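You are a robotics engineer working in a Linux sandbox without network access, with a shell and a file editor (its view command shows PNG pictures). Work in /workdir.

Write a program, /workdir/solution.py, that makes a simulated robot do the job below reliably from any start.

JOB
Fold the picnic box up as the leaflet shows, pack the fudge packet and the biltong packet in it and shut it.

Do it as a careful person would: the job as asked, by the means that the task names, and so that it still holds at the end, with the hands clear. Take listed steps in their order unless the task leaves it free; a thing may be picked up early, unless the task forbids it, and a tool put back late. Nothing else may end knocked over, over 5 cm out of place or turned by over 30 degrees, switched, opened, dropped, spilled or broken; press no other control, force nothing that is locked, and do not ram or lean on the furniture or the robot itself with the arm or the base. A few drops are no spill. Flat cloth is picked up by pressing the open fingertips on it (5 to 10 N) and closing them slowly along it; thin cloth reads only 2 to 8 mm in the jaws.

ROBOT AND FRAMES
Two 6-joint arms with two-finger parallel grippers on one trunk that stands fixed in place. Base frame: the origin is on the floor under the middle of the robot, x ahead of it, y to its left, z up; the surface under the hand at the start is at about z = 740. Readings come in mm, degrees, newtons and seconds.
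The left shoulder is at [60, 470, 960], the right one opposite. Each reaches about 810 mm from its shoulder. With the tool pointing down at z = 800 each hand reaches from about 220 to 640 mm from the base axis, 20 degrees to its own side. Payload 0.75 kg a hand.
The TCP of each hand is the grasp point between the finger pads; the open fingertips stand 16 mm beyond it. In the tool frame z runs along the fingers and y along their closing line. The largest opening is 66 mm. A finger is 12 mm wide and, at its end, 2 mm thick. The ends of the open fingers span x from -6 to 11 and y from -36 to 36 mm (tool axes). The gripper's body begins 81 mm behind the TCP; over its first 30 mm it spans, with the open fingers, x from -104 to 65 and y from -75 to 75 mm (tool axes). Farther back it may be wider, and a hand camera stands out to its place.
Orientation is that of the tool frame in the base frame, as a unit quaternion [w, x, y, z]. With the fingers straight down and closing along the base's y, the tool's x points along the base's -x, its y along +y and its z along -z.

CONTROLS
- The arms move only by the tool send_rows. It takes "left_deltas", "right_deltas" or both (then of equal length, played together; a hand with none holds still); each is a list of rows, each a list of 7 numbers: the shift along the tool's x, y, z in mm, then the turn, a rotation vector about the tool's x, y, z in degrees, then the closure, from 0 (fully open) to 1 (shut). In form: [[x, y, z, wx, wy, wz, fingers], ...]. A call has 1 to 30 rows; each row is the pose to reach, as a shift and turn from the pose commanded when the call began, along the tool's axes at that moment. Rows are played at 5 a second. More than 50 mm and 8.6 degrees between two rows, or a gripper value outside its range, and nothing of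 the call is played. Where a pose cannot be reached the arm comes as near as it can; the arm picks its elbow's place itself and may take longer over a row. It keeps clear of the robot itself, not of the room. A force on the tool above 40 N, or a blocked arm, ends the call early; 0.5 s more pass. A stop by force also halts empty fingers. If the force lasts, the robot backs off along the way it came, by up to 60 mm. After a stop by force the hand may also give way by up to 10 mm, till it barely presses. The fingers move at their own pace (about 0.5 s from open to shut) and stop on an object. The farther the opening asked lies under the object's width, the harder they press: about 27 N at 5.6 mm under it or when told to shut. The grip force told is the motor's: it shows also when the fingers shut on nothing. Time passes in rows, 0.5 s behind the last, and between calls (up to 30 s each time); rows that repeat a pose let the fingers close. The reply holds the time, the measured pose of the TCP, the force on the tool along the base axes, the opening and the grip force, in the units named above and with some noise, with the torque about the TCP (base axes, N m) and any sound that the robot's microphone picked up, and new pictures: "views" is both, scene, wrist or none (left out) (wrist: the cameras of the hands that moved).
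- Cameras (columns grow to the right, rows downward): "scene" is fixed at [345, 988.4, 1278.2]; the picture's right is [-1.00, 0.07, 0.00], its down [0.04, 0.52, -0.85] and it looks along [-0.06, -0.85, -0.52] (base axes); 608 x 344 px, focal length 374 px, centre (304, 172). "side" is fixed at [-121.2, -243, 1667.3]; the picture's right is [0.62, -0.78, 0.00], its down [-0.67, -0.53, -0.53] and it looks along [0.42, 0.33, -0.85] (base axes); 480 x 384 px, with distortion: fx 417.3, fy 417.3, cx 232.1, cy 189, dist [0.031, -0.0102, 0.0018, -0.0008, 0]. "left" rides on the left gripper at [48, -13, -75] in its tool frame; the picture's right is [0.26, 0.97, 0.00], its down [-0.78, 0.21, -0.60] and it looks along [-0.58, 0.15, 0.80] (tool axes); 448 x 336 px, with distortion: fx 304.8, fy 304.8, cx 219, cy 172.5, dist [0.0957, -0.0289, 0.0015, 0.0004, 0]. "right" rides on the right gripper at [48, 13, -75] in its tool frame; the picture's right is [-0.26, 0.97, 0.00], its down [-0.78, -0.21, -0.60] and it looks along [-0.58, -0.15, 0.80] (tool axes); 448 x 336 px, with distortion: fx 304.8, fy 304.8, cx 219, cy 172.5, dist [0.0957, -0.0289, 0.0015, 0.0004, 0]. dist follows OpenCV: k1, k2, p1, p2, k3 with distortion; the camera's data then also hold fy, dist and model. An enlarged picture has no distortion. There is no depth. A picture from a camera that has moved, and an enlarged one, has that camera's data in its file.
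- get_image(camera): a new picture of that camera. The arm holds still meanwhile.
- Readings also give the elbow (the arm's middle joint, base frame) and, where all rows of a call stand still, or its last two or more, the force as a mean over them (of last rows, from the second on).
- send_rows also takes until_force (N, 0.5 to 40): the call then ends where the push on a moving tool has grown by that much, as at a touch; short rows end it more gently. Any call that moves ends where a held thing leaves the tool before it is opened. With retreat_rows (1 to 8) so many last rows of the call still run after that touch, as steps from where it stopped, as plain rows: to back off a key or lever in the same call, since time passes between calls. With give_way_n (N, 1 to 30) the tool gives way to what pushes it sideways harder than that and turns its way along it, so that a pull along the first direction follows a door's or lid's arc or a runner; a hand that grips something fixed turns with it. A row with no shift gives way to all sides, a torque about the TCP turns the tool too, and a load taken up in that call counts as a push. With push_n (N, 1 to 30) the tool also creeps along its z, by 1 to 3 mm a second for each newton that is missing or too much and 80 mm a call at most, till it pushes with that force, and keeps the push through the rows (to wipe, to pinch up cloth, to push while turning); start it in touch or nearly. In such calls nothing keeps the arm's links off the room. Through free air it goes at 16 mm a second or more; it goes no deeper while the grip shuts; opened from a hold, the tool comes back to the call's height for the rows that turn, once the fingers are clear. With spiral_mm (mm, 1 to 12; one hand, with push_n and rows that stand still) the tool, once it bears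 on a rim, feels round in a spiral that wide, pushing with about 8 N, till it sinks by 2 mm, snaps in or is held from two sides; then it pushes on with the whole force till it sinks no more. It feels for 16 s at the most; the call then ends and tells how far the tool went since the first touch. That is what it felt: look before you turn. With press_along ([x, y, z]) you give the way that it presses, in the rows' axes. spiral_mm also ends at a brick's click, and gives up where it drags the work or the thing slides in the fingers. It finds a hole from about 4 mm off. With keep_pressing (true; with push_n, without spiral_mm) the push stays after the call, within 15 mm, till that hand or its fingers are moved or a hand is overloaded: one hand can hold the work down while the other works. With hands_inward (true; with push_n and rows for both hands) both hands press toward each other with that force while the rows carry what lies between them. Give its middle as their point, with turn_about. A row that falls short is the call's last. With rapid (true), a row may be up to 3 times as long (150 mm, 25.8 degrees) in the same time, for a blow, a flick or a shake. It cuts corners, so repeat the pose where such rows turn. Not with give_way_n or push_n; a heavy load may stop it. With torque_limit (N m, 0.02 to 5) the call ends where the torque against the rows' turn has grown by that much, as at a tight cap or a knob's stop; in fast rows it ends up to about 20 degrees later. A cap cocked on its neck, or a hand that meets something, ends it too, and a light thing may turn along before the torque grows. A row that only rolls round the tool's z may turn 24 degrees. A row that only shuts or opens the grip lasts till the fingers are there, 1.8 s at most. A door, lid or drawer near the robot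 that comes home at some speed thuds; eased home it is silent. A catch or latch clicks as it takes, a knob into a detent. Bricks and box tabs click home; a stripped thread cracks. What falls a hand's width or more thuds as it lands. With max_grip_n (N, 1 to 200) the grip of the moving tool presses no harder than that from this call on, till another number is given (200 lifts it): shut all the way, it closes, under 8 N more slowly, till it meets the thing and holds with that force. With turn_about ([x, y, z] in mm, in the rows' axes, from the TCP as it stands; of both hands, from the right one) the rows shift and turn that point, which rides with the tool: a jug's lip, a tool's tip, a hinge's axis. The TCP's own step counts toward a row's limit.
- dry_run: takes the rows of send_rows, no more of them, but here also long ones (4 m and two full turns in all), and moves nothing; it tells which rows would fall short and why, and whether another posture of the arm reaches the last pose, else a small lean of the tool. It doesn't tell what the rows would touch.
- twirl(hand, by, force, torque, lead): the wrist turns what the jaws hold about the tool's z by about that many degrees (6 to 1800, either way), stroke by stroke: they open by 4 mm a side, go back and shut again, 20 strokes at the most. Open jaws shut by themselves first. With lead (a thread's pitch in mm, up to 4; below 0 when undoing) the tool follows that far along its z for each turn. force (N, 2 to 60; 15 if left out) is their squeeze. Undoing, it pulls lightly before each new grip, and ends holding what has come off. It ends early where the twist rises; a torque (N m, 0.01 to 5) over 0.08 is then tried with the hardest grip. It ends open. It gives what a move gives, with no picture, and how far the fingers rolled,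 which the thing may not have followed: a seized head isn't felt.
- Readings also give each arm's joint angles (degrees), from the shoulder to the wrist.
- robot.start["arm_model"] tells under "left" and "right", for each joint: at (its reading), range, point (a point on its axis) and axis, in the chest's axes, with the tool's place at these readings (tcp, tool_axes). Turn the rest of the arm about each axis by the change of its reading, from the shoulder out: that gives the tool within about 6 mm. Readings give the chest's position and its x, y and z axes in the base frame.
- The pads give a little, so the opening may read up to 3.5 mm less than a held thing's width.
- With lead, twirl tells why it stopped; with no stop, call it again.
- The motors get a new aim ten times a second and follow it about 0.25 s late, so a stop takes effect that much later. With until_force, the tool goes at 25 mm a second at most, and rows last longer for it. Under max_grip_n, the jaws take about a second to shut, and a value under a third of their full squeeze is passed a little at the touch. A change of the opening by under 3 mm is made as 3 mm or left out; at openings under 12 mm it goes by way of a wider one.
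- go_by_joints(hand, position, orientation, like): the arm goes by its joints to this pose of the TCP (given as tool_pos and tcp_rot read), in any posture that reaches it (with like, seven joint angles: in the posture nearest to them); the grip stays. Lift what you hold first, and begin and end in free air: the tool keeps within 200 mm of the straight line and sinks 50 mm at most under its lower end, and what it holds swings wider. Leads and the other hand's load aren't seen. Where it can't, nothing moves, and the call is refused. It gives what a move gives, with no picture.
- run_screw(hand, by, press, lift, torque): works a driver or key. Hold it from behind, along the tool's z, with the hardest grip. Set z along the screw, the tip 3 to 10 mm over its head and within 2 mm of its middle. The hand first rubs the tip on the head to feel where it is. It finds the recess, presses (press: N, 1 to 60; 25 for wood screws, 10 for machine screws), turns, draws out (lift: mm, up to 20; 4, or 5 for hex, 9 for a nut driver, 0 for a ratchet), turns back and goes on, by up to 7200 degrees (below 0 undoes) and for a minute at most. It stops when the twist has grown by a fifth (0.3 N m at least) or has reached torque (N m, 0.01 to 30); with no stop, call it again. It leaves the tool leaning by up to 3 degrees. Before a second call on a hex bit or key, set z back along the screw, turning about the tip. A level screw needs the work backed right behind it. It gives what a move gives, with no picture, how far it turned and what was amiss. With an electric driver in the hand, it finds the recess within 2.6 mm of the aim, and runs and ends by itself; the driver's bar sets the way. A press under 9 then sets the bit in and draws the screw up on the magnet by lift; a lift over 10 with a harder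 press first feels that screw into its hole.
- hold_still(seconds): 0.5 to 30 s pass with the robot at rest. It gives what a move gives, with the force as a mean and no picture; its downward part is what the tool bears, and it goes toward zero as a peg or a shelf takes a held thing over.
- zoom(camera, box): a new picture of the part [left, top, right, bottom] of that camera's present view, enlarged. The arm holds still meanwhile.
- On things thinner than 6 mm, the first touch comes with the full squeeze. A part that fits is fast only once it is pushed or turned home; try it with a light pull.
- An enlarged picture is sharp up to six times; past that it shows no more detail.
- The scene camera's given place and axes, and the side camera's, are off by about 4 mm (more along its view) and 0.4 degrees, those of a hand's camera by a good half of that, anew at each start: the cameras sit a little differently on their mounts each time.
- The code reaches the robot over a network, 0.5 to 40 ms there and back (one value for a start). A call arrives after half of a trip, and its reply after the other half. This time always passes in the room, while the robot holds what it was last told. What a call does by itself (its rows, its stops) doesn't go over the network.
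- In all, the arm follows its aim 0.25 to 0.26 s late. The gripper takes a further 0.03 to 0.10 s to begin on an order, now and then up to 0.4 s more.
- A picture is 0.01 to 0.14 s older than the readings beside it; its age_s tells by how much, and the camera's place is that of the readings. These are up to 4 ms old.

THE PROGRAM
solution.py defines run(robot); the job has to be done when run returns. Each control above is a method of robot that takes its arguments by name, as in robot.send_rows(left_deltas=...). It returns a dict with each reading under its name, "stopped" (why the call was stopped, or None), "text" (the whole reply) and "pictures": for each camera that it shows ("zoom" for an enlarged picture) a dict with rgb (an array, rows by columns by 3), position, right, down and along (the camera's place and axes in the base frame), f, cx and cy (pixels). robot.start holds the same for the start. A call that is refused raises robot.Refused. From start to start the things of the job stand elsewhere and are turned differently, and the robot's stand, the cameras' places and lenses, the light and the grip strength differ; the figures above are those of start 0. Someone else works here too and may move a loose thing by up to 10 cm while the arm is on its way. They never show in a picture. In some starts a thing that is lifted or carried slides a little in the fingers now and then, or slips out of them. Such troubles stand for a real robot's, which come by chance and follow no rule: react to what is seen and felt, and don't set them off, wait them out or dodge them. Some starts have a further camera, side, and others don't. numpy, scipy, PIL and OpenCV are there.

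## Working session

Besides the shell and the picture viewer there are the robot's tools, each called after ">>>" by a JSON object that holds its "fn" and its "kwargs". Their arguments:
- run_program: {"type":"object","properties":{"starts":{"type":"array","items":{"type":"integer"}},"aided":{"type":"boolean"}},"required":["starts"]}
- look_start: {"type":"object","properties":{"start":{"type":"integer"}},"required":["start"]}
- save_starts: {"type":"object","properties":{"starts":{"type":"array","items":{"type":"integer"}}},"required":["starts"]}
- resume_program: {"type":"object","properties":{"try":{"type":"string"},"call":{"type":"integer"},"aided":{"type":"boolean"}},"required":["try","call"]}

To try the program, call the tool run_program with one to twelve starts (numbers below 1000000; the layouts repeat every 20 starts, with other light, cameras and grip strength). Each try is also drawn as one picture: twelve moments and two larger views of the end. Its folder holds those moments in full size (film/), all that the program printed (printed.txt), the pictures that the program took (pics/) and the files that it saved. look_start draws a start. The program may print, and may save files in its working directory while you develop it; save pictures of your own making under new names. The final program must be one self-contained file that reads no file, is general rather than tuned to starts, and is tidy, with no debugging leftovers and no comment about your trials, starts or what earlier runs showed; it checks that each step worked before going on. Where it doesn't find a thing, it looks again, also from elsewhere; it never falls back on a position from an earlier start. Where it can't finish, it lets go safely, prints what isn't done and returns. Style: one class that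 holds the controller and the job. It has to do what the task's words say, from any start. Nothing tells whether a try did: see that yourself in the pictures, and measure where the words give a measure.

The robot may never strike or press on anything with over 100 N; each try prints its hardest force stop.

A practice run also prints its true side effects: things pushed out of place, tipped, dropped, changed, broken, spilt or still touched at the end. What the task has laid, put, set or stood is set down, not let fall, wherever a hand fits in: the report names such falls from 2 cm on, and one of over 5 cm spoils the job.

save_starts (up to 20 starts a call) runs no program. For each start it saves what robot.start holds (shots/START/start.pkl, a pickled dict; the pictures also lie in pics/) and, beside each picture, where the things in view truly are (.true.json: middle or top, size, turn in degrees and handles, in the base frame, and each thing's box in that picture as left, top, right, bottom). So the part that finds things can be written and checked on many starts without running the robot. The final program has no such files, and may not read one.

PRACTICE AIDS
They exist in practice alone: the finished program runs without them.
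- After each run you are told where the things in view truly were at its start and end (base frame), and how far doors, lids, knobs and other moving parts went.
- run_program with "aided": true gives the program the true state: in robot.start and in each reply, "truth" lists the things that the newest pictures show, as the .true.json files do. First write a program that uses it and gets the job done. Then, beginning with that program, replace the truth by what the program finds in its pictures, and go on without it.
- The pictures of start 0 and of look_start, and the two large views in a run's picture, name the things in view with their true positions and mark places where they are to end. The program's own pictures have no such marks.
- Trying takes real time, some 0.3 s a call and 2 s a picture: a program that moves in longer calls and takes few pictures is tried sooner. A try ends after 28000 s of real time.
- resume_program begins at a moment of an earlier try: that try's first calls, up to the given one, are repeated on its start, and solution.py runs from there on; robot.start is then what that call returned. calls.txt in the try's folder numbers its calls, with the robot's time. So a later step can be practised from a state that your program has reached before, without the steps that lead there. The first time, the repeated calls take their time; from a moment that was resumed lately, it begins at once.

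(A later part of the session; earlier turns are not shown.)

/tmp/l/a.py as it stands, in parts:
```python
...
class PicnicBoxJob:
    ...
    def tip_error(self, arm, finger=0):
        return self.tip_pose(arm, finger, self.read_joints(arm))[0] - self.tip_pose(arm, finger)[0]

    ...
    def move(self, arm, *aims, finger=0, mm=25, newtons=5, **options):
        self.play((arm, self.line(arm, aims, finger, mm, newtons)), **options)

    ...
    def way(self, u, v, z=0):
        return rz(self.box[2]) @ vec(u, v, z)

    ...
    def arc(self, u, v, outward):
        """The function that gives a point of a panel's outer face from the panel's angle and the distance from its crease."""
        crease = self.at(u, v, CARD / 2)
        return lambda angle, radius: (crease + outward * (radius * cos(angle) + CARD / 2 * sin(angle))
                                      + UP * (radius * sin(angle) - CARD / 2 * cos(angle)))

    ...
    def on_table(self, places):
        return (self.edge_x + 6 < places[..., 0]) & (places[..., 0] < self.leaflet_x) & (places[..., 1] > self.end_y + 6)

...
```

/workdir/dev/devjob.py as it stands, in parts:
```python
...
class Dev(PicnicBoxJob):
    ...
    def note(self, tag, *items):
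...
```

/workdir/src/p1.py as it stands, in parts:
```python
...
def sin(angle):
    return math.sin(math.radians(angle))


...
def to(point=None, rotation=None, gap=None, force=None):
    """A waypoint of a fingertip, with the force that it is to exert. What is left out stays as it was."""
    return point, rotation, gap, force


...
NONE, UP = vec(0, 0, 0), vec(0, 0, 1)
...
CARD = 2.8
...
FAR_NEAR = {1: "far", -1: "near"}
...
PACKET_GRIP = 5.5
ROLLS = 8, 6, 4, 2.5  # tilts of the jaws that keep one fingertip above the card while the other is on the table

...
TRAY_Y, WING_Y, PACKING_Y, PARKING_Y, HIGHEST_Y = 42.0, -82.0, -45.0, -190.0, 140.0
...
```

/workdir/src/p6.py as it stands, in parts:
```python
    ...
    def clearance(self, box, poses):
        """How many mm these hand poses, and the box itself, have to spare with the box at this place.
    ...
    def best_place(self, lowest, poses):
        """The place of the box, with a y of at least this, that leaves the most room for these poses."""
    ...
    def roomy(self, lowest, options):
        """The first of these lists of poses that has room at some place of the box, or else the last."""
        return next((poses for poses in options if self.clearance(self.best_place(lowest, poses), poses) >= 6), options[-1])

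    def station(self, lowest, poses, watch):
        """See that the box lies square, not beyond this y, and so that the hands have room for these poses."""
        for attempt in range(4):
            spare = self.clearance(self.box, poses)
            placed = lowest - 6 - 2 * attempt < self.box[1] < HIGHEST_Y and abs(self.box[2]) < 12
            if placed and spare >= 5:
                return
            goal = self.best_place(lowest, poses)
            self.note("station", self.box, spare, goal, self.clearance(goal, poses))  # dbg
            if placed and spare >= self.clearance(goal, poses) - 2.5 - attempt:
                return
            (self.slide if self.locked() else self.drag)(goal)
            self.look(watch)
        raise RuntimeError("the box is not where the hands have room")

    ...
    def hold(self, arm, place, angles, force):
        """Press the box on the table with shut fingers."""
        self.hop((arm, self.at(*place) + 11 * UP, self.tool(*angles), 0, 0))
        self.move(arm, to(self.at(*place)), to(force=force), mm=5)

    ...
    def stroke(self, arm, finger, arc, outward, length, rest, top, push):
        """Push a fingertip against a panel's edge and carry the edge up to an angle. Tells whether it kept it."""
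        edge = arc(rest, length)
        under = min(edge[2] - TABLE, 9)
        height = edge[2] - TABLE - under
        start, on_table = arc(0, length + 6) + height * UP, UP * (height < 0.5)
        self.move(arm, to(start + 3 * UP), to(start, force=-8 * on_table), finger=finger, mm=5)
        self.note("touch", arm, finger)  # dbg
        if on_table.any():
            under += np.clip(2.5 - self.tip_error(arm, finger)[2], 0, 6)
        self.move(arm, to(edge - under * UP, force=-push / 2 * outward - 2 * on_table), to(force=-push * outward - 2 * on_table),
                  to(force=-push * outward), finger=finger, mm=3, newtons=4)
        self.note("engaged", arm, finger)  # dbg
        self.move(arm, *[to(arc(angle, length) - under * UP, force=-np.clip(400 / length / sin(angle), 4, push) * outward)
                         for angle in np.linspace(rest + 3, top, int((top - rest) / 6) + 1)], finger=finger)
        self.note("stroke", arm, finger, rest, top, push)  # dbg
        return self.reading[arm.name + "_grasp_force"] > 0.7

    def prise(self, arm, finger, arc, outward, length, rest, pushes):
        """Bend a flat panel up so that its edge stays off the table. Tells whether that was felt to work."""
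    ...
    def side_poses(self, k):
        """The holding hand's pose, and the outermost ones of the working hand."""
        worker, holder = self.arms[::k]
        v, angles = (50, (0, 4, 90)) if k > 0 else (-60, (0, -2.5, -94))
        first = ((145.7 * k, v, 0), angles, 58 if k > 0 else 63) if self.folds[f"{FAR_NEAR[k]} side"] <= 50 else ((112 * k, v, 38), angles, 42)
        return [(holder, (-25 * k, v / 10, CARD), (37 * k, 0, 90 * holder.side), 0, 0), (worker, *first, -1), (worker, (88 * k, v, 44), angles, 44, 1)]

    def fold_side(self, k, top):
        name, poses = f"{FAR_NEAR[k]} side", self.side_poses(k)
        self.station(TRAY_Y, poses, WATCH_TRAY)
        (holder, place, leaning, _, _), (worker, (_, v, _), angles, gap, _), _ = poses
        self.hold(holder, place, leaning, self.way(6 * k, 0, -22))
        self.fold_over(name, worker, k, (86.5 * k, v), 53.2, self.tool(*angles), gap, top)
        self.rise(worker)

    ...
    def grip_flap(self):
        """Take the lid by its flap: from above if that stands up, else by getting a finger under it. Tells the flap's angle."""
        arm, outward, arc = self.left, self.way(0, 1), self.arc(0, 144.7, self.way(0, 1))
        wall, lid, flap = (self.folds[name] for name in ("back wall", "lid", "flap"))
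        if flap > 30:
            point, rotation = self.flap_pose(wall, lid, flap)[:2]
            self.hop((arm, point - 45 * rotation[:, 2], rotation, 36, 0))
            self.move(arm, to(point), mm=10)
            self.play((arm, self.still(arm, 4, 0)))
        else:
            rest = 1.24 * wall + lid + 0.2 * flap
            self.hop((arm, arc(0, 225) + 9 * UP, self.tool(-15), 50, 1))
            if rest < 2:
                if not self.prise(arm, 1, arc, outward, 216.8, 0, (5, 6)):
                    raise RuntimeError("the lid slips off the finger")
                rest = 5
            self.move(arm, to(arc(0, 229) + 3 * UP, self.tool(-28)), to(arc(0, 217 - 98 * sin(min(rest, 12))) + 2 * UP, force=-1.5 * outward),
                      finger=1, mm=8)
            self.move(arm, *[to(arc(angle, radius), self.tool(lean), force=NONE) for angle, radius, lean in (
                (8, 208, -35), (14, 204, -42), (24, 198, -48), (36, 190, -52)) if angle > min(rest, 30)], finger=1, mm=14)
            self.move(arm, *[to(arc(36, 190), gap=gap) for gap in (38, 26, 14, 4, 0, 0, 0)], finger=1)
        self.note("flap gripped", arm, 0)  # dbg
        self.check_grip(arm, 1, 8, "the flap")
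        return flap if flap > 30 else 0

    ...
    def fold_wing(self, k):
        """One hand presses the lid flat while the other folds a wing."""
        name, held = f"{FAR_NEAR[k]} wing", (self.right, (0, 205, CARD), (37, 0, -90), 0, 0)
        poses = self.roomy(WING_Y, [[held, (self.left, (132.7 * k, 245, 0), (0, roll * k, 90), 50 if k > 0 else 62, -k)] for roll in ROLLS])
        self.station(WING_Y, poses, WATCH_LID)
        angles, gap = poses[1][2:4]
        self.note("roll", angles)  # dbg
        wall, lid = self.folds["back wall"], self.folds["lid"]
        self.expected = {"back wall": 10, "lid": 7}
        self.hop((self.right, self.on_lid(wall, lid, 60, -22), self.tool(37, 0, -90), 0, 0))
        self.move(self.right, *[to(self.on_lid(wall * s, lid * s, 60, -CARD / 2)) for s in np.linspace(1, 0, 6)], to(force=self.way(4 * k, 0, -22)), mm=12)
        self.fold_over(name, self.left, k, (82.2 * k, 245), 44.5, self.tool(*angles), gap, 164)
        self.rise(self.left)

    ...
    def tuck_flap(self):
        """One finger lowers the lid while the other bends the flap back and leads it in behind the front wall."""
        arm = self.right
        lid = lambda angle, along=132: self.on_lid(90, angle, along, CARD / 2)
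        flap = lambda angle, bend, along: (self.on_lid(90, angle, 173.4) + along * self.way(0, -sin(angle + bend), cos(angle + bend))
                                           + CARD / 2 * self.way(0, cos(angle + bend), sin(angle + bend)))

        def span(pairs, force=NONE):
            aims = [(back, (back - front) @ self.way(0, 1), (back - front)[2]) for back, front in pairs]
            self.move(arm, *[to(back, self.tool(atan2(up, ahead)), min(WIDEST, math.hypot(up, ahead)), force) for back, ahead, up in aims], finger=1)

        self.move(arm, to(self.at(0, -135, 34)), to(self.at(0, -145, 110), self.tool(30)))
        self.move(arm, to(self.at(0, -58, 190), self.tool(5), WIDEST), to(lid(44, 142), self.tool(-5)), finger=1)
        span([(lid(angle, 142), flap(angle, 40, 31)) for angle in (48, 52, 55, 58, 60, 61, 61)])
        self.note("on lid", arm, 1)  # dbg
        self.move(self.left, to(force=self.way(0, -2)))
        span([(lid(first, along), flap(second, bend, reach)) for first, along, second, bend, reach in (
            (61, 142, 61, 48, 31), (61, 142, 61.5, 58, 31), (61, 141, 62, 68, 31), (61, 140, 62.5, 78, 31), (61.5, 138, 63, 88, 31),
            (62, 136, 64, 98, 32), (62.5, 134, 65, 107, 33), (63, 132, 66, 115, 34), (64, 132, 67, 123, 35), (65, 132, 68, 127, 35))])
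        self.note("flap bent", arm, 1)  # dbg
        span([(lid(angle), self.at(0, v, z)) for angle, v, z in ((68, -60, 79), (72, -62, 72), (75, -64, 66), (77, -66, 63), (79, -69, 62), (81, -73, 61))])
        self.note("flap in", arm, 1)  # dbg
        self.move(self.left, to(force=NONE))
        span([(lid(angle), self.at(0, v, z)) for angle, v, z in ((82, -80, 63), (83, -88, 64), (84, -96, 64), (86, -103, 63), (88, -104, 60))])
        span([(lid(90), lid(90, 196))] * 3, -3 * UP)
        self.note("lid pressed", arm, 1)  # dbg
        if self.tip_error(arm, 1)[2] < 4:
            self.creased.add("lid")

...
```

```bash
cd /workdir; cat > /tmp/e.py <<'EOF'
import sys; sys.path.insert(0,'dev'); from ed import *
cut('''        if on_table.any():
            under +=''','''        self.note("stroke"''','''        sink = np.clip(2.5 - self.tip_error(arm, finger)[2], 0, 6) * on_table
        self.move(arm, to(edge - under * UP - sink, force=-push / 2 * outward - 2 * on_table), to(force=-push * outward - 2 * on_table),
                  to(force=-push * outward), finger=finger, mm=3, newtons=4)
        self.note("engaged", arm, finger)  # dbg
        self.move(arm, *[to(arc(angle, length) - under * UP - sink * 0.6 ** step, force=-np.clip(400 / length / sin(angle), 4, push) * outward)
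                         for step, angle in enumerate(np.linspace(rest + 3, top, int((top - rest) / 6) + 1), 1)], finger=finger)
''')
rep('''ROLLS = 8, 6, 4, 2.5  #''','''ROLLS = {1: (6, 4), -1: (6, 4, 2.5)}  #''')
rep('''for roll in ROLLS])''','''for roll in ROLLS[k]])''')
cut('''        v, angles = (50, (0, 4, 90))''','''    def fold_side''','''        v, turn, gap = (50, 90, 58) if k > 0 else (-60, -94, 63)
        u, z, gap = (145.7, 0, gap) if self.folds[f"{FAR_NEAR[k]} side"] <= 50 else (112, 38, 42)
        held = (holder, (-25 * k, v / 10, CARD), (37 * k, 0, 90 * holder.side), 0, 0)
        return self.roomy(TRAY_Y, [[held, (worker, (u * k, v, z), (0, roll * k, turn), gap, -1), (worker, (88 * k, v, 44), (0, roll * k, turn), 44, 1)]
                                   for roll in ROLLS[k]])

''')
rep('''        self.hold(holder, place, leaning, self.way(6 * k, 0, -22))''','''        self.note("roll", angles)  # dbg
        self.hold(holder, place, leaning, self.way(6 * k, 0, -22))''')
cut('''            if rest < 2:
                if not self.prise(arm, 1''','''            self.move(arm, to(arc(0, 229)''','''            if rest < 5:
                self.prise(arm, 1, arc, outward, 216.8, 0, (5, 6, 6, 7))
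                rest = 5
''')
EOF
python3 /tmp/e.py; grep -h "^END f" runs/057_start*/out.txt | cut -c1-200; grep -h "lid pressed" runs/057_start*/out.txt | sed 's/fs:9. ns:9. fbe:[0-9]* nbe:[0-9]* ffe:9. nfe:9. fw:9. wt:8. iw:9.//'| cut -c1-220
```

```text
END fs:91 ns:90 fbe:92 nbe:91 ffe:90 nfe:90 fw:90 wt:82 iw:97 bw:88 l:90 fwg:97 nwg:95 fl:89 [32.0 2.0 14.0] [-35.0 2.0 14.0]
END fs:91 ns:90 fbe:98 nbe:98 ffe:90 nfe:90 fw:90 wt:81 iw:98 bw:88 l:90 fwg:96 nwg:97 fl:90 [33.0 -1.0 14.0] [-34.0 -4.0 14.0]
END fs:90 ns:90 fbe:93 nbe:93 ffe:90 nfe:90 fw:90 wt:81 iw:98 [89.3 -349.4 11.0] [-5.5 -286.5 11.0]
END fs:91 ns:90 fbe:98 nbe:94 ffe:90 nfe:90 fw:90 wt:82 iw:98 bw:88 l:90 fwg:97 nwg:95 fl:89 [33.0 2.6 14.0] [-35.0 2.4 14.0]
END fs:91 ns:91 fbe:94 nbe:93 ffe:90 nfe:90 fw:90 wt:82 iw:98 bw:88 l:90 fwg:97 nwg:95 fl:89 [34.0 3.2 14.0] [-33.0 -1.2 14.0]
END fs:91 ns:91 fbe:98 nbe:94 ffe:90 nfe:90 fw:90 wt:81 iw:98 bw:88 l:92 fwg:96 nwg:95 fl:88 [32.0 4.0 14.0] [-34.0 0.0 14.0]
END fs:91 ns:91 fbe:98 nbe:98 ffe:90 nfe:90 fw:90 wt:81 iw:98 bw:88 l:90 fwg:96 nwg:94 fl:90 [34.0 -1.0 14.0] [-34.0 3.0 14.0]
END fs:91 ns:90 fbe:93 nbe:93 ffe:90 nfe:90 fw:90 wt:82 iw:98 bw:8 l:3 fwg:94 fl:65 [148.2 -122.6 11.0] [1.5 -133.6 11.0]
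END fs:91 ns:90 fbe:92 nbe:91 ffe:90 nfe:90 fw:90 wt:81 iw:98 bw:88 l:92 fwg:97 nwg:94 fl:88 [32.0 0.3 14.0] [-35.0 2.6 14.0]
END fs:90 ns:90 fbe:93 nbe:98 ffe:90 nfe:90 fw:90 wt:82 iw:98 bw:88 l:91 fwg:96 nwg:93 fl:89 [33.0 2.6 14.0] [-34.0 -0.6 14.0]
END fs:91 ns:90 fbe:99 nbe:98 ffe:90 nfe:90 fw:90 wt:82 iw:97 bw:88 l:92 fwg:95 nwg:94 fl:88 [32.0 0.8 14.0] [-34.0 2.2 14.0]
END fs:91 ns:90 fbe:101 nbe:99 ffe:90 nfe:90 fw:90 wt:82 iw:98 bw:89 l:91 fwg:94 nwg:96 fl:89 [31.0 0.3 14.0] [-33.0 -0.4 14.0]
[581] t=1052 lid pressed R + [-1.6 -33.6 53.2] - [-1.1 -96.6 53.3] err [-1.6 -0.3 -2.6] F [0.6 -1.3 2.0] gap 63.0 gf 0.4 |  bw:90 l:91 fwg:97 nwg:95 fl:89 [0.1 -7.5 -0.3]
[506] t=929 lid pressed R + [1.0 -35.3 55.1] - [0.6 -98.2 55.1] err [1.5 -0.5 -0.7] F [-1.1 -0.4 1.7] gap 62.9 gf 0.1 |  bw:91 l:89 fwg:96 nwg:97 fl:91 [0.4 -6.0 0.1]
[492] t=907 lid pressed R + [0.2 -33.7 54.6] - [-0.0 -96.7 54.4] err [-0.5 0.9 -1.1] F [-0.8 -0.8 2.5] gap 63.0 gf 0.1 |  bw:91 l:90 fwg:97 nwg:95 fl:90 [-0.8 -6.1 0.1]
[498] t=903 lid pressed R + [2.1 -35.3 54.1] - [2.2 -98.1 54.5] err [0.8 -0.8 -1.7] F [-0.3 -1.5 2.4] gap 62.8 gf 0.7 |  bw:91 l:90 fwg:97 nwg:95 fl:90 [-1.0 -6.5 -0.5]
[578] t=1029 lid pressed R + [-0.9 -35.6 51.4] - [-0.4 -99.2 52.2] err [-2.6 -1.8 -4.4] F [-2.2 -3.5 2.2] gap 63.6 gf 0.1 |  bw:90 l:92 fwg:96 nwg:95 fl:89 [-1.4 -6.7 -0.4]
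[527] t=954 lid pressed R + [-1.1 -32.2 54.8] - [-0.9 -95.7 54.5] err [-0.8 2.1 -1.0] F [-0.5 0.9 2.1] gap 63.5 gf 0.7 |  bw:91 l:90 fwg:96 nwg:94 fl:90 [0.2 -6.2 0.2]
[543] t=977 lid pressed R + [-2.5 -37.8 52.6] - [-2.5 -101.4 53.2] err [-0.7 -2.1 -3.2] F [-0.7 -1.3 1.7] gap 63.6 gf 0.3 |  bw:90 l:92 fwg:97 nwg:94 fl:89 [1.8 -4.9 0.1]
[656] t=1122 lid pressed R + [-4.4 -33.4 52.5] - [-3.9 -97.1 52.7] err [-4.5 0.1 -3.3] F [0.3 -0.5 1.9] gap 63.7 gf 0.4 |  bw:91 l:91 fwg:96 nwg:93 fl:89 [-0.3 -7.0 0.2]
[606] t=1082 lid pressed R + [-2.6 -36.4 53.7] - [-3.3 -100.1 54.2] err [-1.2 -1.7 -2.1] F [-2.1 -2.0 1.6] gap 63.7 gf 0.2 |  bw:91 l:92 fwg:95 nwg:94 fl:89 [1.1 -5.8 0.4]
[545] t=959 lid pressed R + [0.5 -38.0 52.5] - [0.3 -101.5 53.1] err [-0.1 -1.0 -3.3] F [-1.6 -1.9 1.0] gap 63.5 gf 0.5 |  bw:91 l:91 fwg:94 nwg:96 fl:89 [-0.6 -3.5 -0.0]
```

```bash
cd /workdir; python3 - <<'EOF'
import sys; sys.path.insert(0,'dev'); from ed import *
rep('''span([(lid(90), lid(90, 196))] * 3, -3 * UP)''','''span([(lid(91.5), lid(91, 196))] * 3, -3 * UP)''')
EOF
cat dev/l2 | head -30; (timeout 560 dev/l2 s1 'start' OVERRIDE=False > /tmp/s1.log 2>&1; tail -3 /tmp/s1.log; dev/br s1 | cut -c1-400)
```

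```text
#!/usr/bin/env python3
# l2 TAG 'Sim2 args' [NAME=VALUE...] [resume TAG INDEX] : whole job on the replica
import os; os.environ['OMP_NUM_THREADS']=os.environ['OPENBLAS_NUM_THREADS']='1'
import sys,time,pickle; sys.path.insert(0,'/workdir/dev')
from sim2 import *
from importlib.machinery import SourceFileLoader
cv2.setNumThreads(1); os.makedirs('/tmp/l',exist_ok=True)
tag=sys.argv[1]; a=sys.argv[3:]; G={'OUT':f'/tmp/l/{tag}.txt','LOG':f'/tmp/l/{tag}.pkl','__name__':'job'}
src=SourceFileLoader('b','/workdir/dev/build').load_module().source(True); open(f'/tmp/l/{tag}.py','w').write(src); exec(compile(src,f'/tmp/l/{tag}.py','exec'),G)
if 'resume' in a:
    i=a.index('resume'); e=next(e for e in pickle.load(open(f'/tmp/l/{a[i+1]}.pkl','rb')) if e['kind']=='state' and e['index']==int(a[i+2])); G['RESUME']=e['state']; rb=pickle.load(open(f'/tmp/l/{a[i+1]}.{a[i+2]}.sim','rb')); rb.film=[]; rb.hits={}; rb.near={}; del a[i:i+3]
else: rb=eval(f'Sim2({sys.argv[2]})')
G['rb']=rb
for x in a: exec(x,G)
note=G['Dev'].note
def note2(self,t,*items):
    if t=='step': pickle.dump(rb,open(f'/tmp/l/{tag}.{self.done}.sim','wb'))
    note(self,t,*items)
G['Dev'].note=note2
t0=time.time(); J=G['run'](rb)
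J.say(f'{time.time()-t0:.0f}s real, {rb.d.time:.0f}s sim, peak {rb.peak:.0f}',{'|'.join(k):float(v) for k,v in rb.hits.items() if any(w in k[0]+k[1] for w in ('rail','mount','cam','wrist','fore','upper','shelf','leaflet')) or ('finger' in k[0] and 'finger' in k[1] and k[0][0]!=k[1][0]) or ('packet' in k[0]+k[1] and 'table' not in k)}); J.say('near',getattr(rb,'near',0)); rb.save(6,f'/tmp/l/{tag}.png')
             ~~~~^^^^^^^^^^^^^^^^^^^^^^^^
  File "<string>", line 1, in <module>
NameError: name 'start' is not definedTraceback (most recent call last):
  File "/workdir/dev/br", line 7, in <module>
    for l in open(p):
             ~~~~^^^
FileNotFoundError: [Errno 2] No such file or directory: '/tmp/l/s1.txt'
```

```bash
cd /workdir; grep -n "class Sim2" -A8 dev/sim2.py | cut -c1-200; (timeout 560 dev/l2 s1 '5' OVERRIDE=False > /tmp/s1.log 2>&1 & timeout 560 dev/l2 s2 '1' OVERRIDE=False > /tmp/s2.log 2>&1; wait; tail -3 /tmp/s1.log /tmp/s2.log; dev/br s1 s2| cut -c1-600; grep -h " roll (" /tmp/l/s1.txt /tmp/l/s2.txt | cut -c1-50)
```

```text
9:class Sim2(Sim):
10-    def __init__(s,start=12,seed=0,errs=1,foot=None,fast=False,**k):
11-        rng=np.random.default_rng(seed+start*100); err={h:rng.normal(size=9)*A(.7,.7,.7,2,2,2,3,3,3)*errs+A(0,0,0,0,0,0,6,0,2.5) for h in H}
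12-        s.camerr={h:(rng.normal(size=3)*1.8*errs,rv(rng.normal(size=3)*.2*errs)) for h in H}; s.heard=None; s.ready=False; s.events={}
13-        super().__init__(start,err=err,seed=seed,**k); s.foot=s.lx-96; s.end=ENDS[start%20]; s.ready=True; s.start=s.reply(); s.pics(s.start,H)
14-    def qread(s,h): return np.degrees(s.d.qpos[s.qa[h]])-s.err[h][:6]
15-    def advance(s,T):
16-        for i in (0,1): s.d.ctrl[7*i:7*i+6]+=np.radians(SAGQ)
17-        for _ in range(max(1,round(T/.1))):
s1: ctwa@8 btbir@47 s rtfs@74 ''ftns@98 s ''ftfs@141 s ftffe@175 s ftfbe@205 ftnfe@219 s ftnbe@247 ctwa@266 rtfwote@268 s .'ftbwatf@344 'ctwa@373 ftfw@375 s ''ftnw@423 s ''s s s s s s s 
   ![585] GAVE UP it does not stay as it should
    
   END t=1009 real=189 
   END fs:89 ns:89 fbe:79 nbe:87 ffe:90 nfe:90 fw:89 wt:90 iw:90 bw:11 l:2 fwg:96 nwg:81 fl:67 [167.1 -99.8 11.0] [42.5 -135.5 11.0] 
   189s real, 1009s sim, peak 38 {'biltong packet|right finger1': 5.7, 'biltong packet|right finger-1': 5.7, 'fudge packet|right finger1': 6.0, 'fudge packet|right finger-1': 5.9, 'right back ear|right mount': 2.5, 'right mount|right side': 6.5} 
   near {'right rail|right front ear': (10, 170), 'left rail|leaflet1': (12, 214), 'right mount|right back ear': (0, 461), 'left rail|right cam': (10, 455), 'left cam|right cam': (2, 582), 'left cam|right rail': (12, 459), 'right mount|right side': (0, 584)}
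s2: ctwa@8 btbir@47 s rtfs@70 ''ftns@94 s s s ''ftfs@143 s ftffe@176 s ftfbe@206 ftnfe@222 s ftnbe@252 s s ctwa@279 rtfwote@281 s .'ftbwatf@357 ....
   ![387] TROUBLE the flap is not between the fingers
    'ctwa@416 ftfw@418 s ''ftnw@465 s ''s <BAD@527> s <BAD@540> <BAD@554> s <BAD@567> <BAD@582> s <BAD@595> <BAD@610> 
   ![610] GAVE UP it does not stay as it should
    
   END t=1075 real=192 
   END fs:89 ns:89 fbe:73 nbe:87 ffe:90 nfe:90 fw:89 wt:90 iw:90 bw:8 l:2 fwg:95 nwg:90 fl:67 [156.9 -97.1 11.0] [56.7 -166.2 11.0] 
   192s real, 1075s sim, peak 47 {'biltong packet|right finger1': 5.7, 'biltong packet|right finger-1': 6.0, 'fudge packet|right finger1': 6.1, 'fudge packet|right finger-1': 5.6, 'left lid wing|shelf': 1.1, 'leaflet1|lid': 25.7, 'right mount|right side': 5.7, 'f 
   near {'right rail|right front ear': (11, 171), 'right mount|right back ear': (0, 609), 'left rail|right cam': (10, 496), 'left cam|right rail': (10, 496), 'left cam|right finger-1': (11, 496), 'left cam|right cam': (7, 607), 'right mount|right side': (0, 524)}
[74] t=127 roll (0 6 90) |  [-0.1 0.0 0.0]
[115] t=191 roll (0 -6 -94) | fs:78 [-0.0 -0.0 -0.
[158] t=257 roll (0 6 90) | fs:78 ns:86 nbe:-35 nf
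[390] t=663 roll (0 6 90) | fs:89 ns:89 fbe:87 nbe
[411] t=703 roll (0 6 90) | fs:89 ns:89 fbe:87 nbe
[438] t=751 roll (0 -2.5 90) | fs:89 ns:89 fbe:87 
[475] t=814 roll (0 -2.5 90) | fs:89 ns:89 fbe:79 
[503] t=863 roll (0 -2.5 90) | fs:89 ns:89 fbe:79 
[531] t=912 roll (0 -2.5 90) | fs:89 ns:89 fbe:79 
[572] t=980 roll (0 -2.5 90) | fs:89 ns:89 fbe:79 
[70] t=125 roll (0 6 90) |  [0.1 0.1 0.0]
[120] t=204 roll (0 -4 -94) | fs:76 [0.3 -0.0 0.0]
[160] t=268 roll (0 6 90) | fs:76 ns:88 nbe:-35 nf
[432] t=753 roll (0 6 90) | fs:89 ns:89 fbe:87 nbe
[453] t=794 roll (0 6 90) | fs:89 ns:89 fbe:87 nbe
[478] t=840 roll (0 -6 90) | fs:89 ns:89 fbe:87 nb
[513] t=901 roll (0 -6 90) | fs:89 ns:89 fbe:81 nb
[540] t=950 roll (0 -6 90) | fs:89 ns:89 fbe:73 nb
[567] t=998 roll (0 -6 90) | fs:89 ns:89 fbe:73 nb
[595] t=1046 roll (0 -6 90) | fs:89 ns:89 fbe:73 ntail: option used in invalid context -- 3
```

```bash
cd /workdir; awk -F'[][]' '$2>=357 && $2<=410' /tmp/l/s2.txt | grep -v "^ *moved" | sed 's/fs:8. ns:8. fbe:8. nbe:8. ffe:9. nfe:9. fw:8. wt:9. iw:9.//' | cut -c1-200
```

```text
[357] t=604 fit [334.2 51.5 0.6] 554 0.0 0.0 [0.2 0.2 0.1] ()
[357] look ok [334.2 51.5 0.6] err [0.2 -0.8 -0.0] fbe:9 nbe:12 wt:-8 iw:9 | true 
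[357] t=604 real=109 STEP fold the back wall and the flap |  [-0.2 0.8 0.0]
[359] t=608 fit [333.5 52.6 0.7] 468 0.0 0.0 [0.3 0.2 0.1] ()
[359] look ok [333.5 52.6 0.7] err [-0.5 0.3 0.0] fbe:9 nbe:12 wt:-8 iw:9 | true 
[360] t=611 missing 0.0
[361] t=613 missing 0.0
[369] t=624 touch L + [4.8 371.2 0.5] - [4.1 323.1 13.4] err [0.1 0.5 0.4] F [1.7 1.6 20.7] gap 49.8 gf 0
[370] t=625 engaged L + [5.8 371.6 0.5] - [6.4 322.5 13.8] err [0.4 5.8 2.6] F [-10.9 12.9 16.4] gap 50.8 gf 3.8
[371] t=627 stroke 0 40 5 L + [7.0 309.0 140.3] - [5.5 260.8 153.7] err [1.7 -7.3 0.7] F [5.4 -0.6 -9.2] gap 50.0 gf 0.0 |  [2.2 -4.6 1.3]
[372] t=631 released |  [2.7 -6.1 1.8]
[373] t=633 touch L + [8.1 374.9 0.5] - [6.7 326.7 13.4] err [-2.0 0.9 0.5] F [-1.7 2.0 23.5] gap 49.9 gf 0
[374] t=634 engaged L + [10.5 361.2 1.6] - [8.6 313.0 15.0] err [0.1 -7.5 3.6] F [-8.7 3.9 12.8] gap 50.1 gf 0.6
[375] t=636 stroke 0 40 6 L + [11.2 312.2 140.3] - [8.9 264.1 153.7] err [1.6 -7.3 0.7] F [5.4 -0.7 -9.2] gap 50.0 gf 0.0 |  [3.4 -7.9 2.3]
[376] t=640 released |  [4.1 -9.4 3.0]
[377] t=642 touch L + [15.0 378.0 0.5] - [12.6 329.9 13.4] err [-2.0 1.0 0.5] F [-1.7 2.0 23.5] gap 49.9 gf 0
[378] t=643 engaged L + [17.1 362.1 1.6] - [13.8 314.1 15.1] err [-0.7 -9.5 3.7] F [-8.9 2.7 12.4] gap 50.0 gf 0
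[379] t=645 stroke 0 40 6 L + [17.7 315.1 140.3] - [14.2 267.1 153.7] err [1.4 -7.3 0.7] F [5.4 -0.8 -9.2] gap 50.0 gf 0.0 |  [4.9 -11.1 3.8]
[380] t=649 released |  [5.7 -12.9 4.4]
[381] t=651 touch L + [23.0 381.3 0.5] - [19.5 333.2 13.4] err [-2.0 1.0 0.5] F [-1.6 2.1 23.5] gap 49.9 gf 0
[382] t=652 engaged L + [24.5 364.2 1.4] - [19.8 316.3 14.9] err [-1.4 -10.7 3.5] F [-8.5 2.9 11.0] gap 50.0 gf 0
[383] t=654 stroke 0 40 7 L + [24.3 318.6 140.3] - [19.6 270.7 153.7] err [1.2 -7.4 0.7] F [5.3 -0.9 -9.2] gap 50.0 gf 0.0 |  [6.5 -15.0 5.2]
[384] t=658 released |  [7.4 -17.0 6.0]
[387] t=664 flap gripped L + [31.8 316.9 113.4] - [31.8 316.9 113.4] err [1.2 -0.5 1.4] F [-10.6 -1.9 10.7] gap 0.0 gf 0.0 |  [8.7 -19.4 7.0]
[387] t=664 TROUBLE the flap is not between the fingers |  [8.7 -19.4 7.0]
[393] t=674 fit [341.1 32.6 7.6] 369 1532.2 7234.3 [0.3 0.3 0.1] (0.3 -0.3 72.2)
[393] t=674 fit [340.7 33.0 7.6] 438 0.0 311.5 [0.3 0.3 0.1] (2.1 -3.3 6.6)
[393] t=674 fit [341.0 32.8 7.6] 436 0.0 312.3 [0.3 0.2 0.1] (1.1 -1.6 1.6)
[393] t=674 fit [341.1 32.7 7.6] 436 0.0 313.5 [0.3 0.2 0.1] (1.1 -1.5 -0.3)
[393] look ok [340.7 33.0 7.6] err [-1.3 0.7 -0.2] fbe:9 nbe:12 wt:-8 iw:9 l:-3 fl:7 | true 
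[394] t=677 missing 0.0
[395] t=678 missing 0.0
[399] t=686 touch L + [2.9 371.5 0.5] - [2.3 323.3 13.4] err [-1.8 1.0 0.5] F [-0.3 2.7 27.6] gap 49.9 gf 0
[400] t=688 engaged L + [6.5 362.2 1.3] - [6.0 314.1 14.7] err [0.8 -2.7 3.3] F [-6.6 2.4 13.7] gap 50.0 gf 0.0
[401] t=690 stroke 0 40 5 L + [6.8 311.9 141.1] - [6.1 263.6 154.5] err [4.4 -3.8 1.5] F [6.7 0.3 -7.9] gap 50.2 gf 0.9 |  bw:3 l:36 fl:3 [3.3 -3.6 0.9]
[402] t=694 released |  l:4 [4.0 -5.0 1.5]
[405] t=700 flap gripped L + [4.6 305.3 111.8] - [4.6 304.1 113.5] err [-0.5 -0.8 0.7] F [-2.8 -1.9 12.8] gap 2.1 gf 9.3 |  bw:6 l:27 fl:5 [4.4 -5.8 1.6]
[407] t=705 back up L + [5.3 95.2 247.9] - [5.3 93.1 247.9] err [4.2 0.2 4.1] F [-6.6 13.3 -4.1] gap 2.1 gf 10.5 |  bw:74 l:20 fl:-4 [-1.6 -2.5 -0.5]
[409] t=710 flap L + [5.1 297.4 56.7] - [5.1 296.0 54.9] err [1.2 -4.9 1.1] F [-4.3 5.2 7.9] gap 2.3 gf 11.2 |  bw:5 l:7 fl:129 [-2.3 -0.8 0.3]
```

```bash
cd /workdir; python3 - <<'EOF'
import sys; sys.path.insert(0,'dev'); from ed import *
cut('''        """The first of these lists of poses that has room''','''    def station''','''        """Of these lists of poses, the first that has room at some place of the box, or else the one that has the most."""
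        return max(options, key=lambda poses: min(5, round(self.clearance(self.best_place(lowest, poses), poses))))

''')
EOF
(timeout 560 dev/l2 s1 '5' OVERRIDE=False STOP_AT=15 resume s1 13 > /tmp/s1.log 2>&1 & timeout 560 dev/l2 s2 '0' OVERRIDE=False STOP_AT=5 > /tmp/s2.log 2>&1; wait; tail -n 3 /tmp/s1.log /tmp/s2.log; dev/br s1 s2| cut -c1-300; grep -h " roll (" /tmp/l/s1.txt /tmp/l/s2.txt | cut -c1-50); dev/build dev OVERRIDE=False
```

```text
==> /tmp/s1.log <==

==> /tmp/s2.log <==
s1: ftfw@375 s ''ftnw@428 s .''s s s s <BAD@527> s s s ltlott@566 
   END t=959 real=60 
   END fs:89 ns:89 fbe:79 nbe:87 ffe:90 nfe:90 fw:89 wt:90 iw:90 bw:12 l:2 fwg:96 nwg:94 fl:67 [171.8 -96.8 11.0] [50.2 -141.7 11.0] 
   60s real, 959s sim, peak 38 {'right back ear|right mount': 8.5, 'front wall|shelf': 3.6, 'right mount|right side': 5.9} 
   near {'right mount|right back ear': (0, 470), 'right mount|right side': (0, 565), 'left rail|right cam': (9, 468), 'left finger-1|right cam': (9, 467), 'left cam|right rail': (9, 467), 'left cam|right cam': (7, 468)}
s2: ctwa@8 btbir@55 s rtfs@82 ''ftns@106 s s s g 'g 'ftfs@161 s ftffe@193 
   END t=331 real=67 
   END fs:90 ns:87 fbe:-35 nbe:-35 ffe:-35 nfe:-35 [-9.1 -276.3 11.0] [-79.0 -343.5 11.0] 
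   67s real, 331s sim, peak 39 {'fudge packet|right finger1': 10.2, 'fudge packet|right finger-1': 7.5, 'biltong packet|right finger1': 5.7, 'biltong packet|right finger-1': 5.8, 'leaflet2|right front ear': 0.2, 'leaflet1|right lid wing': 4.9, 'front wall|leaflet 
   near {'right rail|right front ear': (12, 189)}
[392] t=664 roll (0 6 90) | fs:89 ns:89 fbe:87 nbe
[416] t=706 roll (0 6 90) | fs:89 ns:89 fbe:87 nbe
[441] t=753 roll (0 -6 90) | fs:89 ns:89 fbe:87 nb
[512] t=863 roll (0 -6 90) | fs:89 ns:89 fbe:80 nb
[553] t=931 roll (0 -6 90) | fs:89 ns:89 fbe:79 nb
[82] t=154 roll (0 6 90) |  [0.1 0.2 0.0]
[136] t=236 roll (0 -2.5 -94) | fs:76 [0.1 -0.2 -0
[177] t=301 roll (0 6 90) | fs:76 ns:87 nbe:-35 nf
1677 lines
```

```bash
cd /workdir; grep -E "station|look |guard|dragged|table|roll" /tmp/l/s2.txt | cut -c1-150; tail -n 2 /tmp/l/s2.txt | cut -c1-700; grep -E "station|look |guard|dragged|table|roll" runs/057_start8/out.txt | head -30 | cut -c1-150
```

```text
table 470.0 114.0 -348.0
[57] look ok [312.5 197.9 -5.9] err [-0.5 0.0 -0.1]  | true 
[57] t=113 station [312.5 197.9 -5.9] -100.0 [288.0 78.0 9.0] 12.8 |  [0.5 -0.0 0.1]
[73] t=130 dragged [0.4 1.0] |  [-23.9 -110.4 13.4]
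[77] look ok [288.5 87.2 7.4] err [-0.0 -0.3 -0.1]  | true 
[82] look ok [289.2 87.4 7.5] err [-0.1 -0.2 -0.0]  | true 
[82] t=154 roll (0 6 90) |  [0.1 0.2 0.0]
[106] look ok [289.8 89.3 7.4] err [-0.2 -0.1 0.0]  | true fs:76
[106] t=195 station [289.8 89.3 7.4] -37.9 [370.0 62.0 7.0] -5.5 | fs:76 [0.2 0.1 -0.0]
[119] t=210 dragged [1.2 1.5] | fs:76 [76.3 -25.7 -0.5]
[123] look ok [366.0 63.9 6.9] err [-0.1 0.2 0.0]  | true fs:76
[123] t=217 station [366.0 63.9 6.9] -9.7 [370.0 42.0 7.0] -5.1 | fs:76 [0.1 -0.2 -0.0]
[132] t=228 dragged [0.6 1.6] | fs:76 [2.4 -16.3 -0.3]
[136] look ok [368.4 47.9 6.6] err [-0.1 0.2 0.0]  | true fs:76
[136] t=236 station [368.4 47.9 6.6] -7.5 [370.0 42.0 7.0] -5.1 | fs:76 [0.1 -0.2 -0.0]
[136] t=236 roll (0 -2.5 -94) | fs:76 [0.1 -0.2 -0.0]
[143] guard right shelf 6 leaflet 176
[146] guard right shelf 6 leaflet 176
[147] guard right shelf 6 leaflet 175
[150] guard right shelf 4.0 leaflet 178
[151] guard right shelf 6 leaflet 176
[161] look ok [368.3 47.1 6.7] err [-0.1 0.3 0.0] nbe:-3 | true fs:76 ns:87 nbe:-35 nfe:-35
[161] t=280 station [368.3 47.1 6.7] -47.2 [308.0 52.0 9.0] 15.2 | fs:76 ns:87 nbe:-35 nfe:-35 [0.1 -0.3 -0.0]
[173] t=294 dragged [1.8 2.3] | fs:76 ns:87 nbe:-35 nfe:-35 [-53.7 3.6 2.1]
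[177] look ok [314.7 50.8 8.8] err [-0.0 0.2 0.0]  | true fs:76 ns:87 nbe:-35 nfe:-35
[177] t=301 roll (0 6 90) | fs:76 ns:87 nbe:-35 nfe:-35 [0.0 -0.2 -0.0]
[193] look ok [317.7 50.9 8.5] err [0.0 0.1 0.1]  | true fs:90 ns:87 fbe:-35 nbe:-35 ffe:-35 nfe:-35
67s real, 331s sim, peak 39 {'fudge packet|right finger1': 10.2, 'fudge packet|right finger-1': 7.5, 'biltong packet|right finger1': 5.7, 'biltong packet|right finger-1': 5.8, 'leaflet2|right front ear': 0.2, 'leaflet1|right lid wing': 4.9, 'front wall|leaflet2': 3.4, 'inner wall|leaflet2': 3.3}
near {'right rail|right front ear': (12, 189)}
table 482.0 135.0 -394.0
[12] look ok [262.0 78.8 12.5] err [-0.0 -0.0 0.0]  | true 
[12] t=36 station [262.0 78.8 12.5] -13.3 [299.0 115.0 5.0] 15.0 |  [0.0 0.0 -0.0]
[22] t=49 dragged [2.4 2.3] |  [33.9 33.1 -6.0]
[26] look ok [295.6 111.5 6.4] err [-0.3 -0.4 -0.1]  | true 
[31] look ok [296.5 111.8 6.5] err [0.0 -0.1 0.1]  | true 
[58] look ok [297.2 113.5 6.7] err [-0.2 -0.5 0.2]  | true fs:80
[58] t=119 station [297.2 113.5 6.7] -37.2 [373.0 102.0 6.0] 4.4 | fs:80 [0.2 0.5 -0.2]
[71] t=134 dragged [0.6 1.6] | fs:80 [74.3 -10.3 -0.6]
[75] look ok [372.3 102.6 6.1] err [0.9 0.4 -0.0]  | true fs:80
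[100] look ok [371.7 101.3 6.2] err [0.2 0.2 0.1] fs:-3 | true fs:80 ns:90 nbe:-44 nfe:-44
[100] t=188 station [371.7 101.3 6.2] -34.6 [319.0 108.0 3.0] 15.1 | fs:80 ns:90 nbe:-44 nfe:-44 [-0.2 -0.2 -0.1]
[111] t=202 dragged [3.8 4.1] | fs:80 ns:90 nbe:-44 nfe:-44 [-45.2 5.7 -3.5]
[115] look ok [326.1 107.2 2.9] err [-0.4 0.2 -0.1]  | true fs:80 ns:90 nbe:-44 nfe:-44
[135] look ok [327.6 109.1 2.8] err [0.1 0.1 0.1]  | true fs:90 ns:90 fbe:-44 nbe:-44 ffe:-44 nfe:-44
[135] t=244 station [327.6 109.1 2.8] -11.3 [310.0 116.0 -4.0] 15.0 | fs:90 ns:90 fbe:-44 nbe:-44 ffe:-44 nfe:-44 [-0.1 -0.1 -0.1]
[148] t=259 dragged [1.5 5.7] | fs:90 ns:90 fbe:-44 nbe:-44 ffe:-44 nfe:-44 [-12.1 6.9 -4.2]
[152] look ok [315.5 115.6 -1.3] err [0.0 -0.4 0.0]  | true fs:90 ns:90 fbe:-44 nbe:-44 ffe:-44 nfe:-44
[172] look ok [316.2 123.3 -1.4] err [-0.2 0.3 -0.0] ffe:-3 | true fs:88 ns:90 fbe:-44 nbe:-44 ffe:102 nfe:-44
[190] look ok [315.9 122.3 -1.5] err [-0.5 0.4 0.2] fbe:-3 ffe:-3 | true fs:88 ns:90 fbe:102 nbe:-44 ffe:101 nfe:-44
[190] t=344 station [315.9 122.3 -1.5] -27.8 [360.0 122.0 5.0] 13.2 | fs:88 ns:90 fbe:102 nbe:-44 ffe:101 nfe:-44 [0.5 -0.4 -0.2]
[200] t=357 dragged [1.3 2.4] | fs:88 ns:90 fbe:101 nbe:-44 ffe:101 nfe:-44 [41.5 -0.2 5.4]
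[204] look ok [357.3 122.6 4.0] err [-0.1 0.4 0.1] fbe:-3 ffe:-3 | true fs:88 ns:90 fbe:101 nbe:-44 ffe:101 nfe:-44
[222] look ok [356.6 135.3 4.0] err [0.2 0.2 0.1] fbe:-3 ffe:-3 nfe:7 | true fs:88 ns:89 fbe:101 nbe:-44 ffe:101 nfe:93
[222] t=397 station [356.6 135.3 4.0] 2.8 [363.0 122.0 4.0] 5.1 | fs:88 ns:89 fbe:101 nbe:-44 ffe:101 nfe:93 [-0.2 -0.2 -0.1]
[240] look ok [356.6 133.3 4.3] err [0.2 0.2 0.1] fbe:-3 ffe:-3 nfe:7 | true fs:88 ns:90 fbe:101 nbe:102 ffe:101 nfe:93
[242] t=440 real=1467 STEP roll the front wall over the ears | fs:88 ns:90 fbe:101 nbe:102 ffe:101 nfe:93 [-0.2 -0.2 -0.2]
[244] look ok [356.7 133.0 4.3] err [0.3 -0.1 -0.0] fbe:-3 nfe:7 | true fs:88 ns:90 fbe:101 nbe:102 ffe:101 nfe:93
[244] t=444 station [356.7 133.0 4.3] -100.0 [320.0 42.0 -2.0] 14.2 | fs:88 ns:90 fbe:101 nbe:102 ffe:101 nfe:93 [-0.3 0.1 0.0]
[258] t=462 dragged [5.0 2.6] | fs:88 ns:90 fbe:101 nbe:101 ffe:101 nfe:93 [-32.1 -82.0 -5.3]
```

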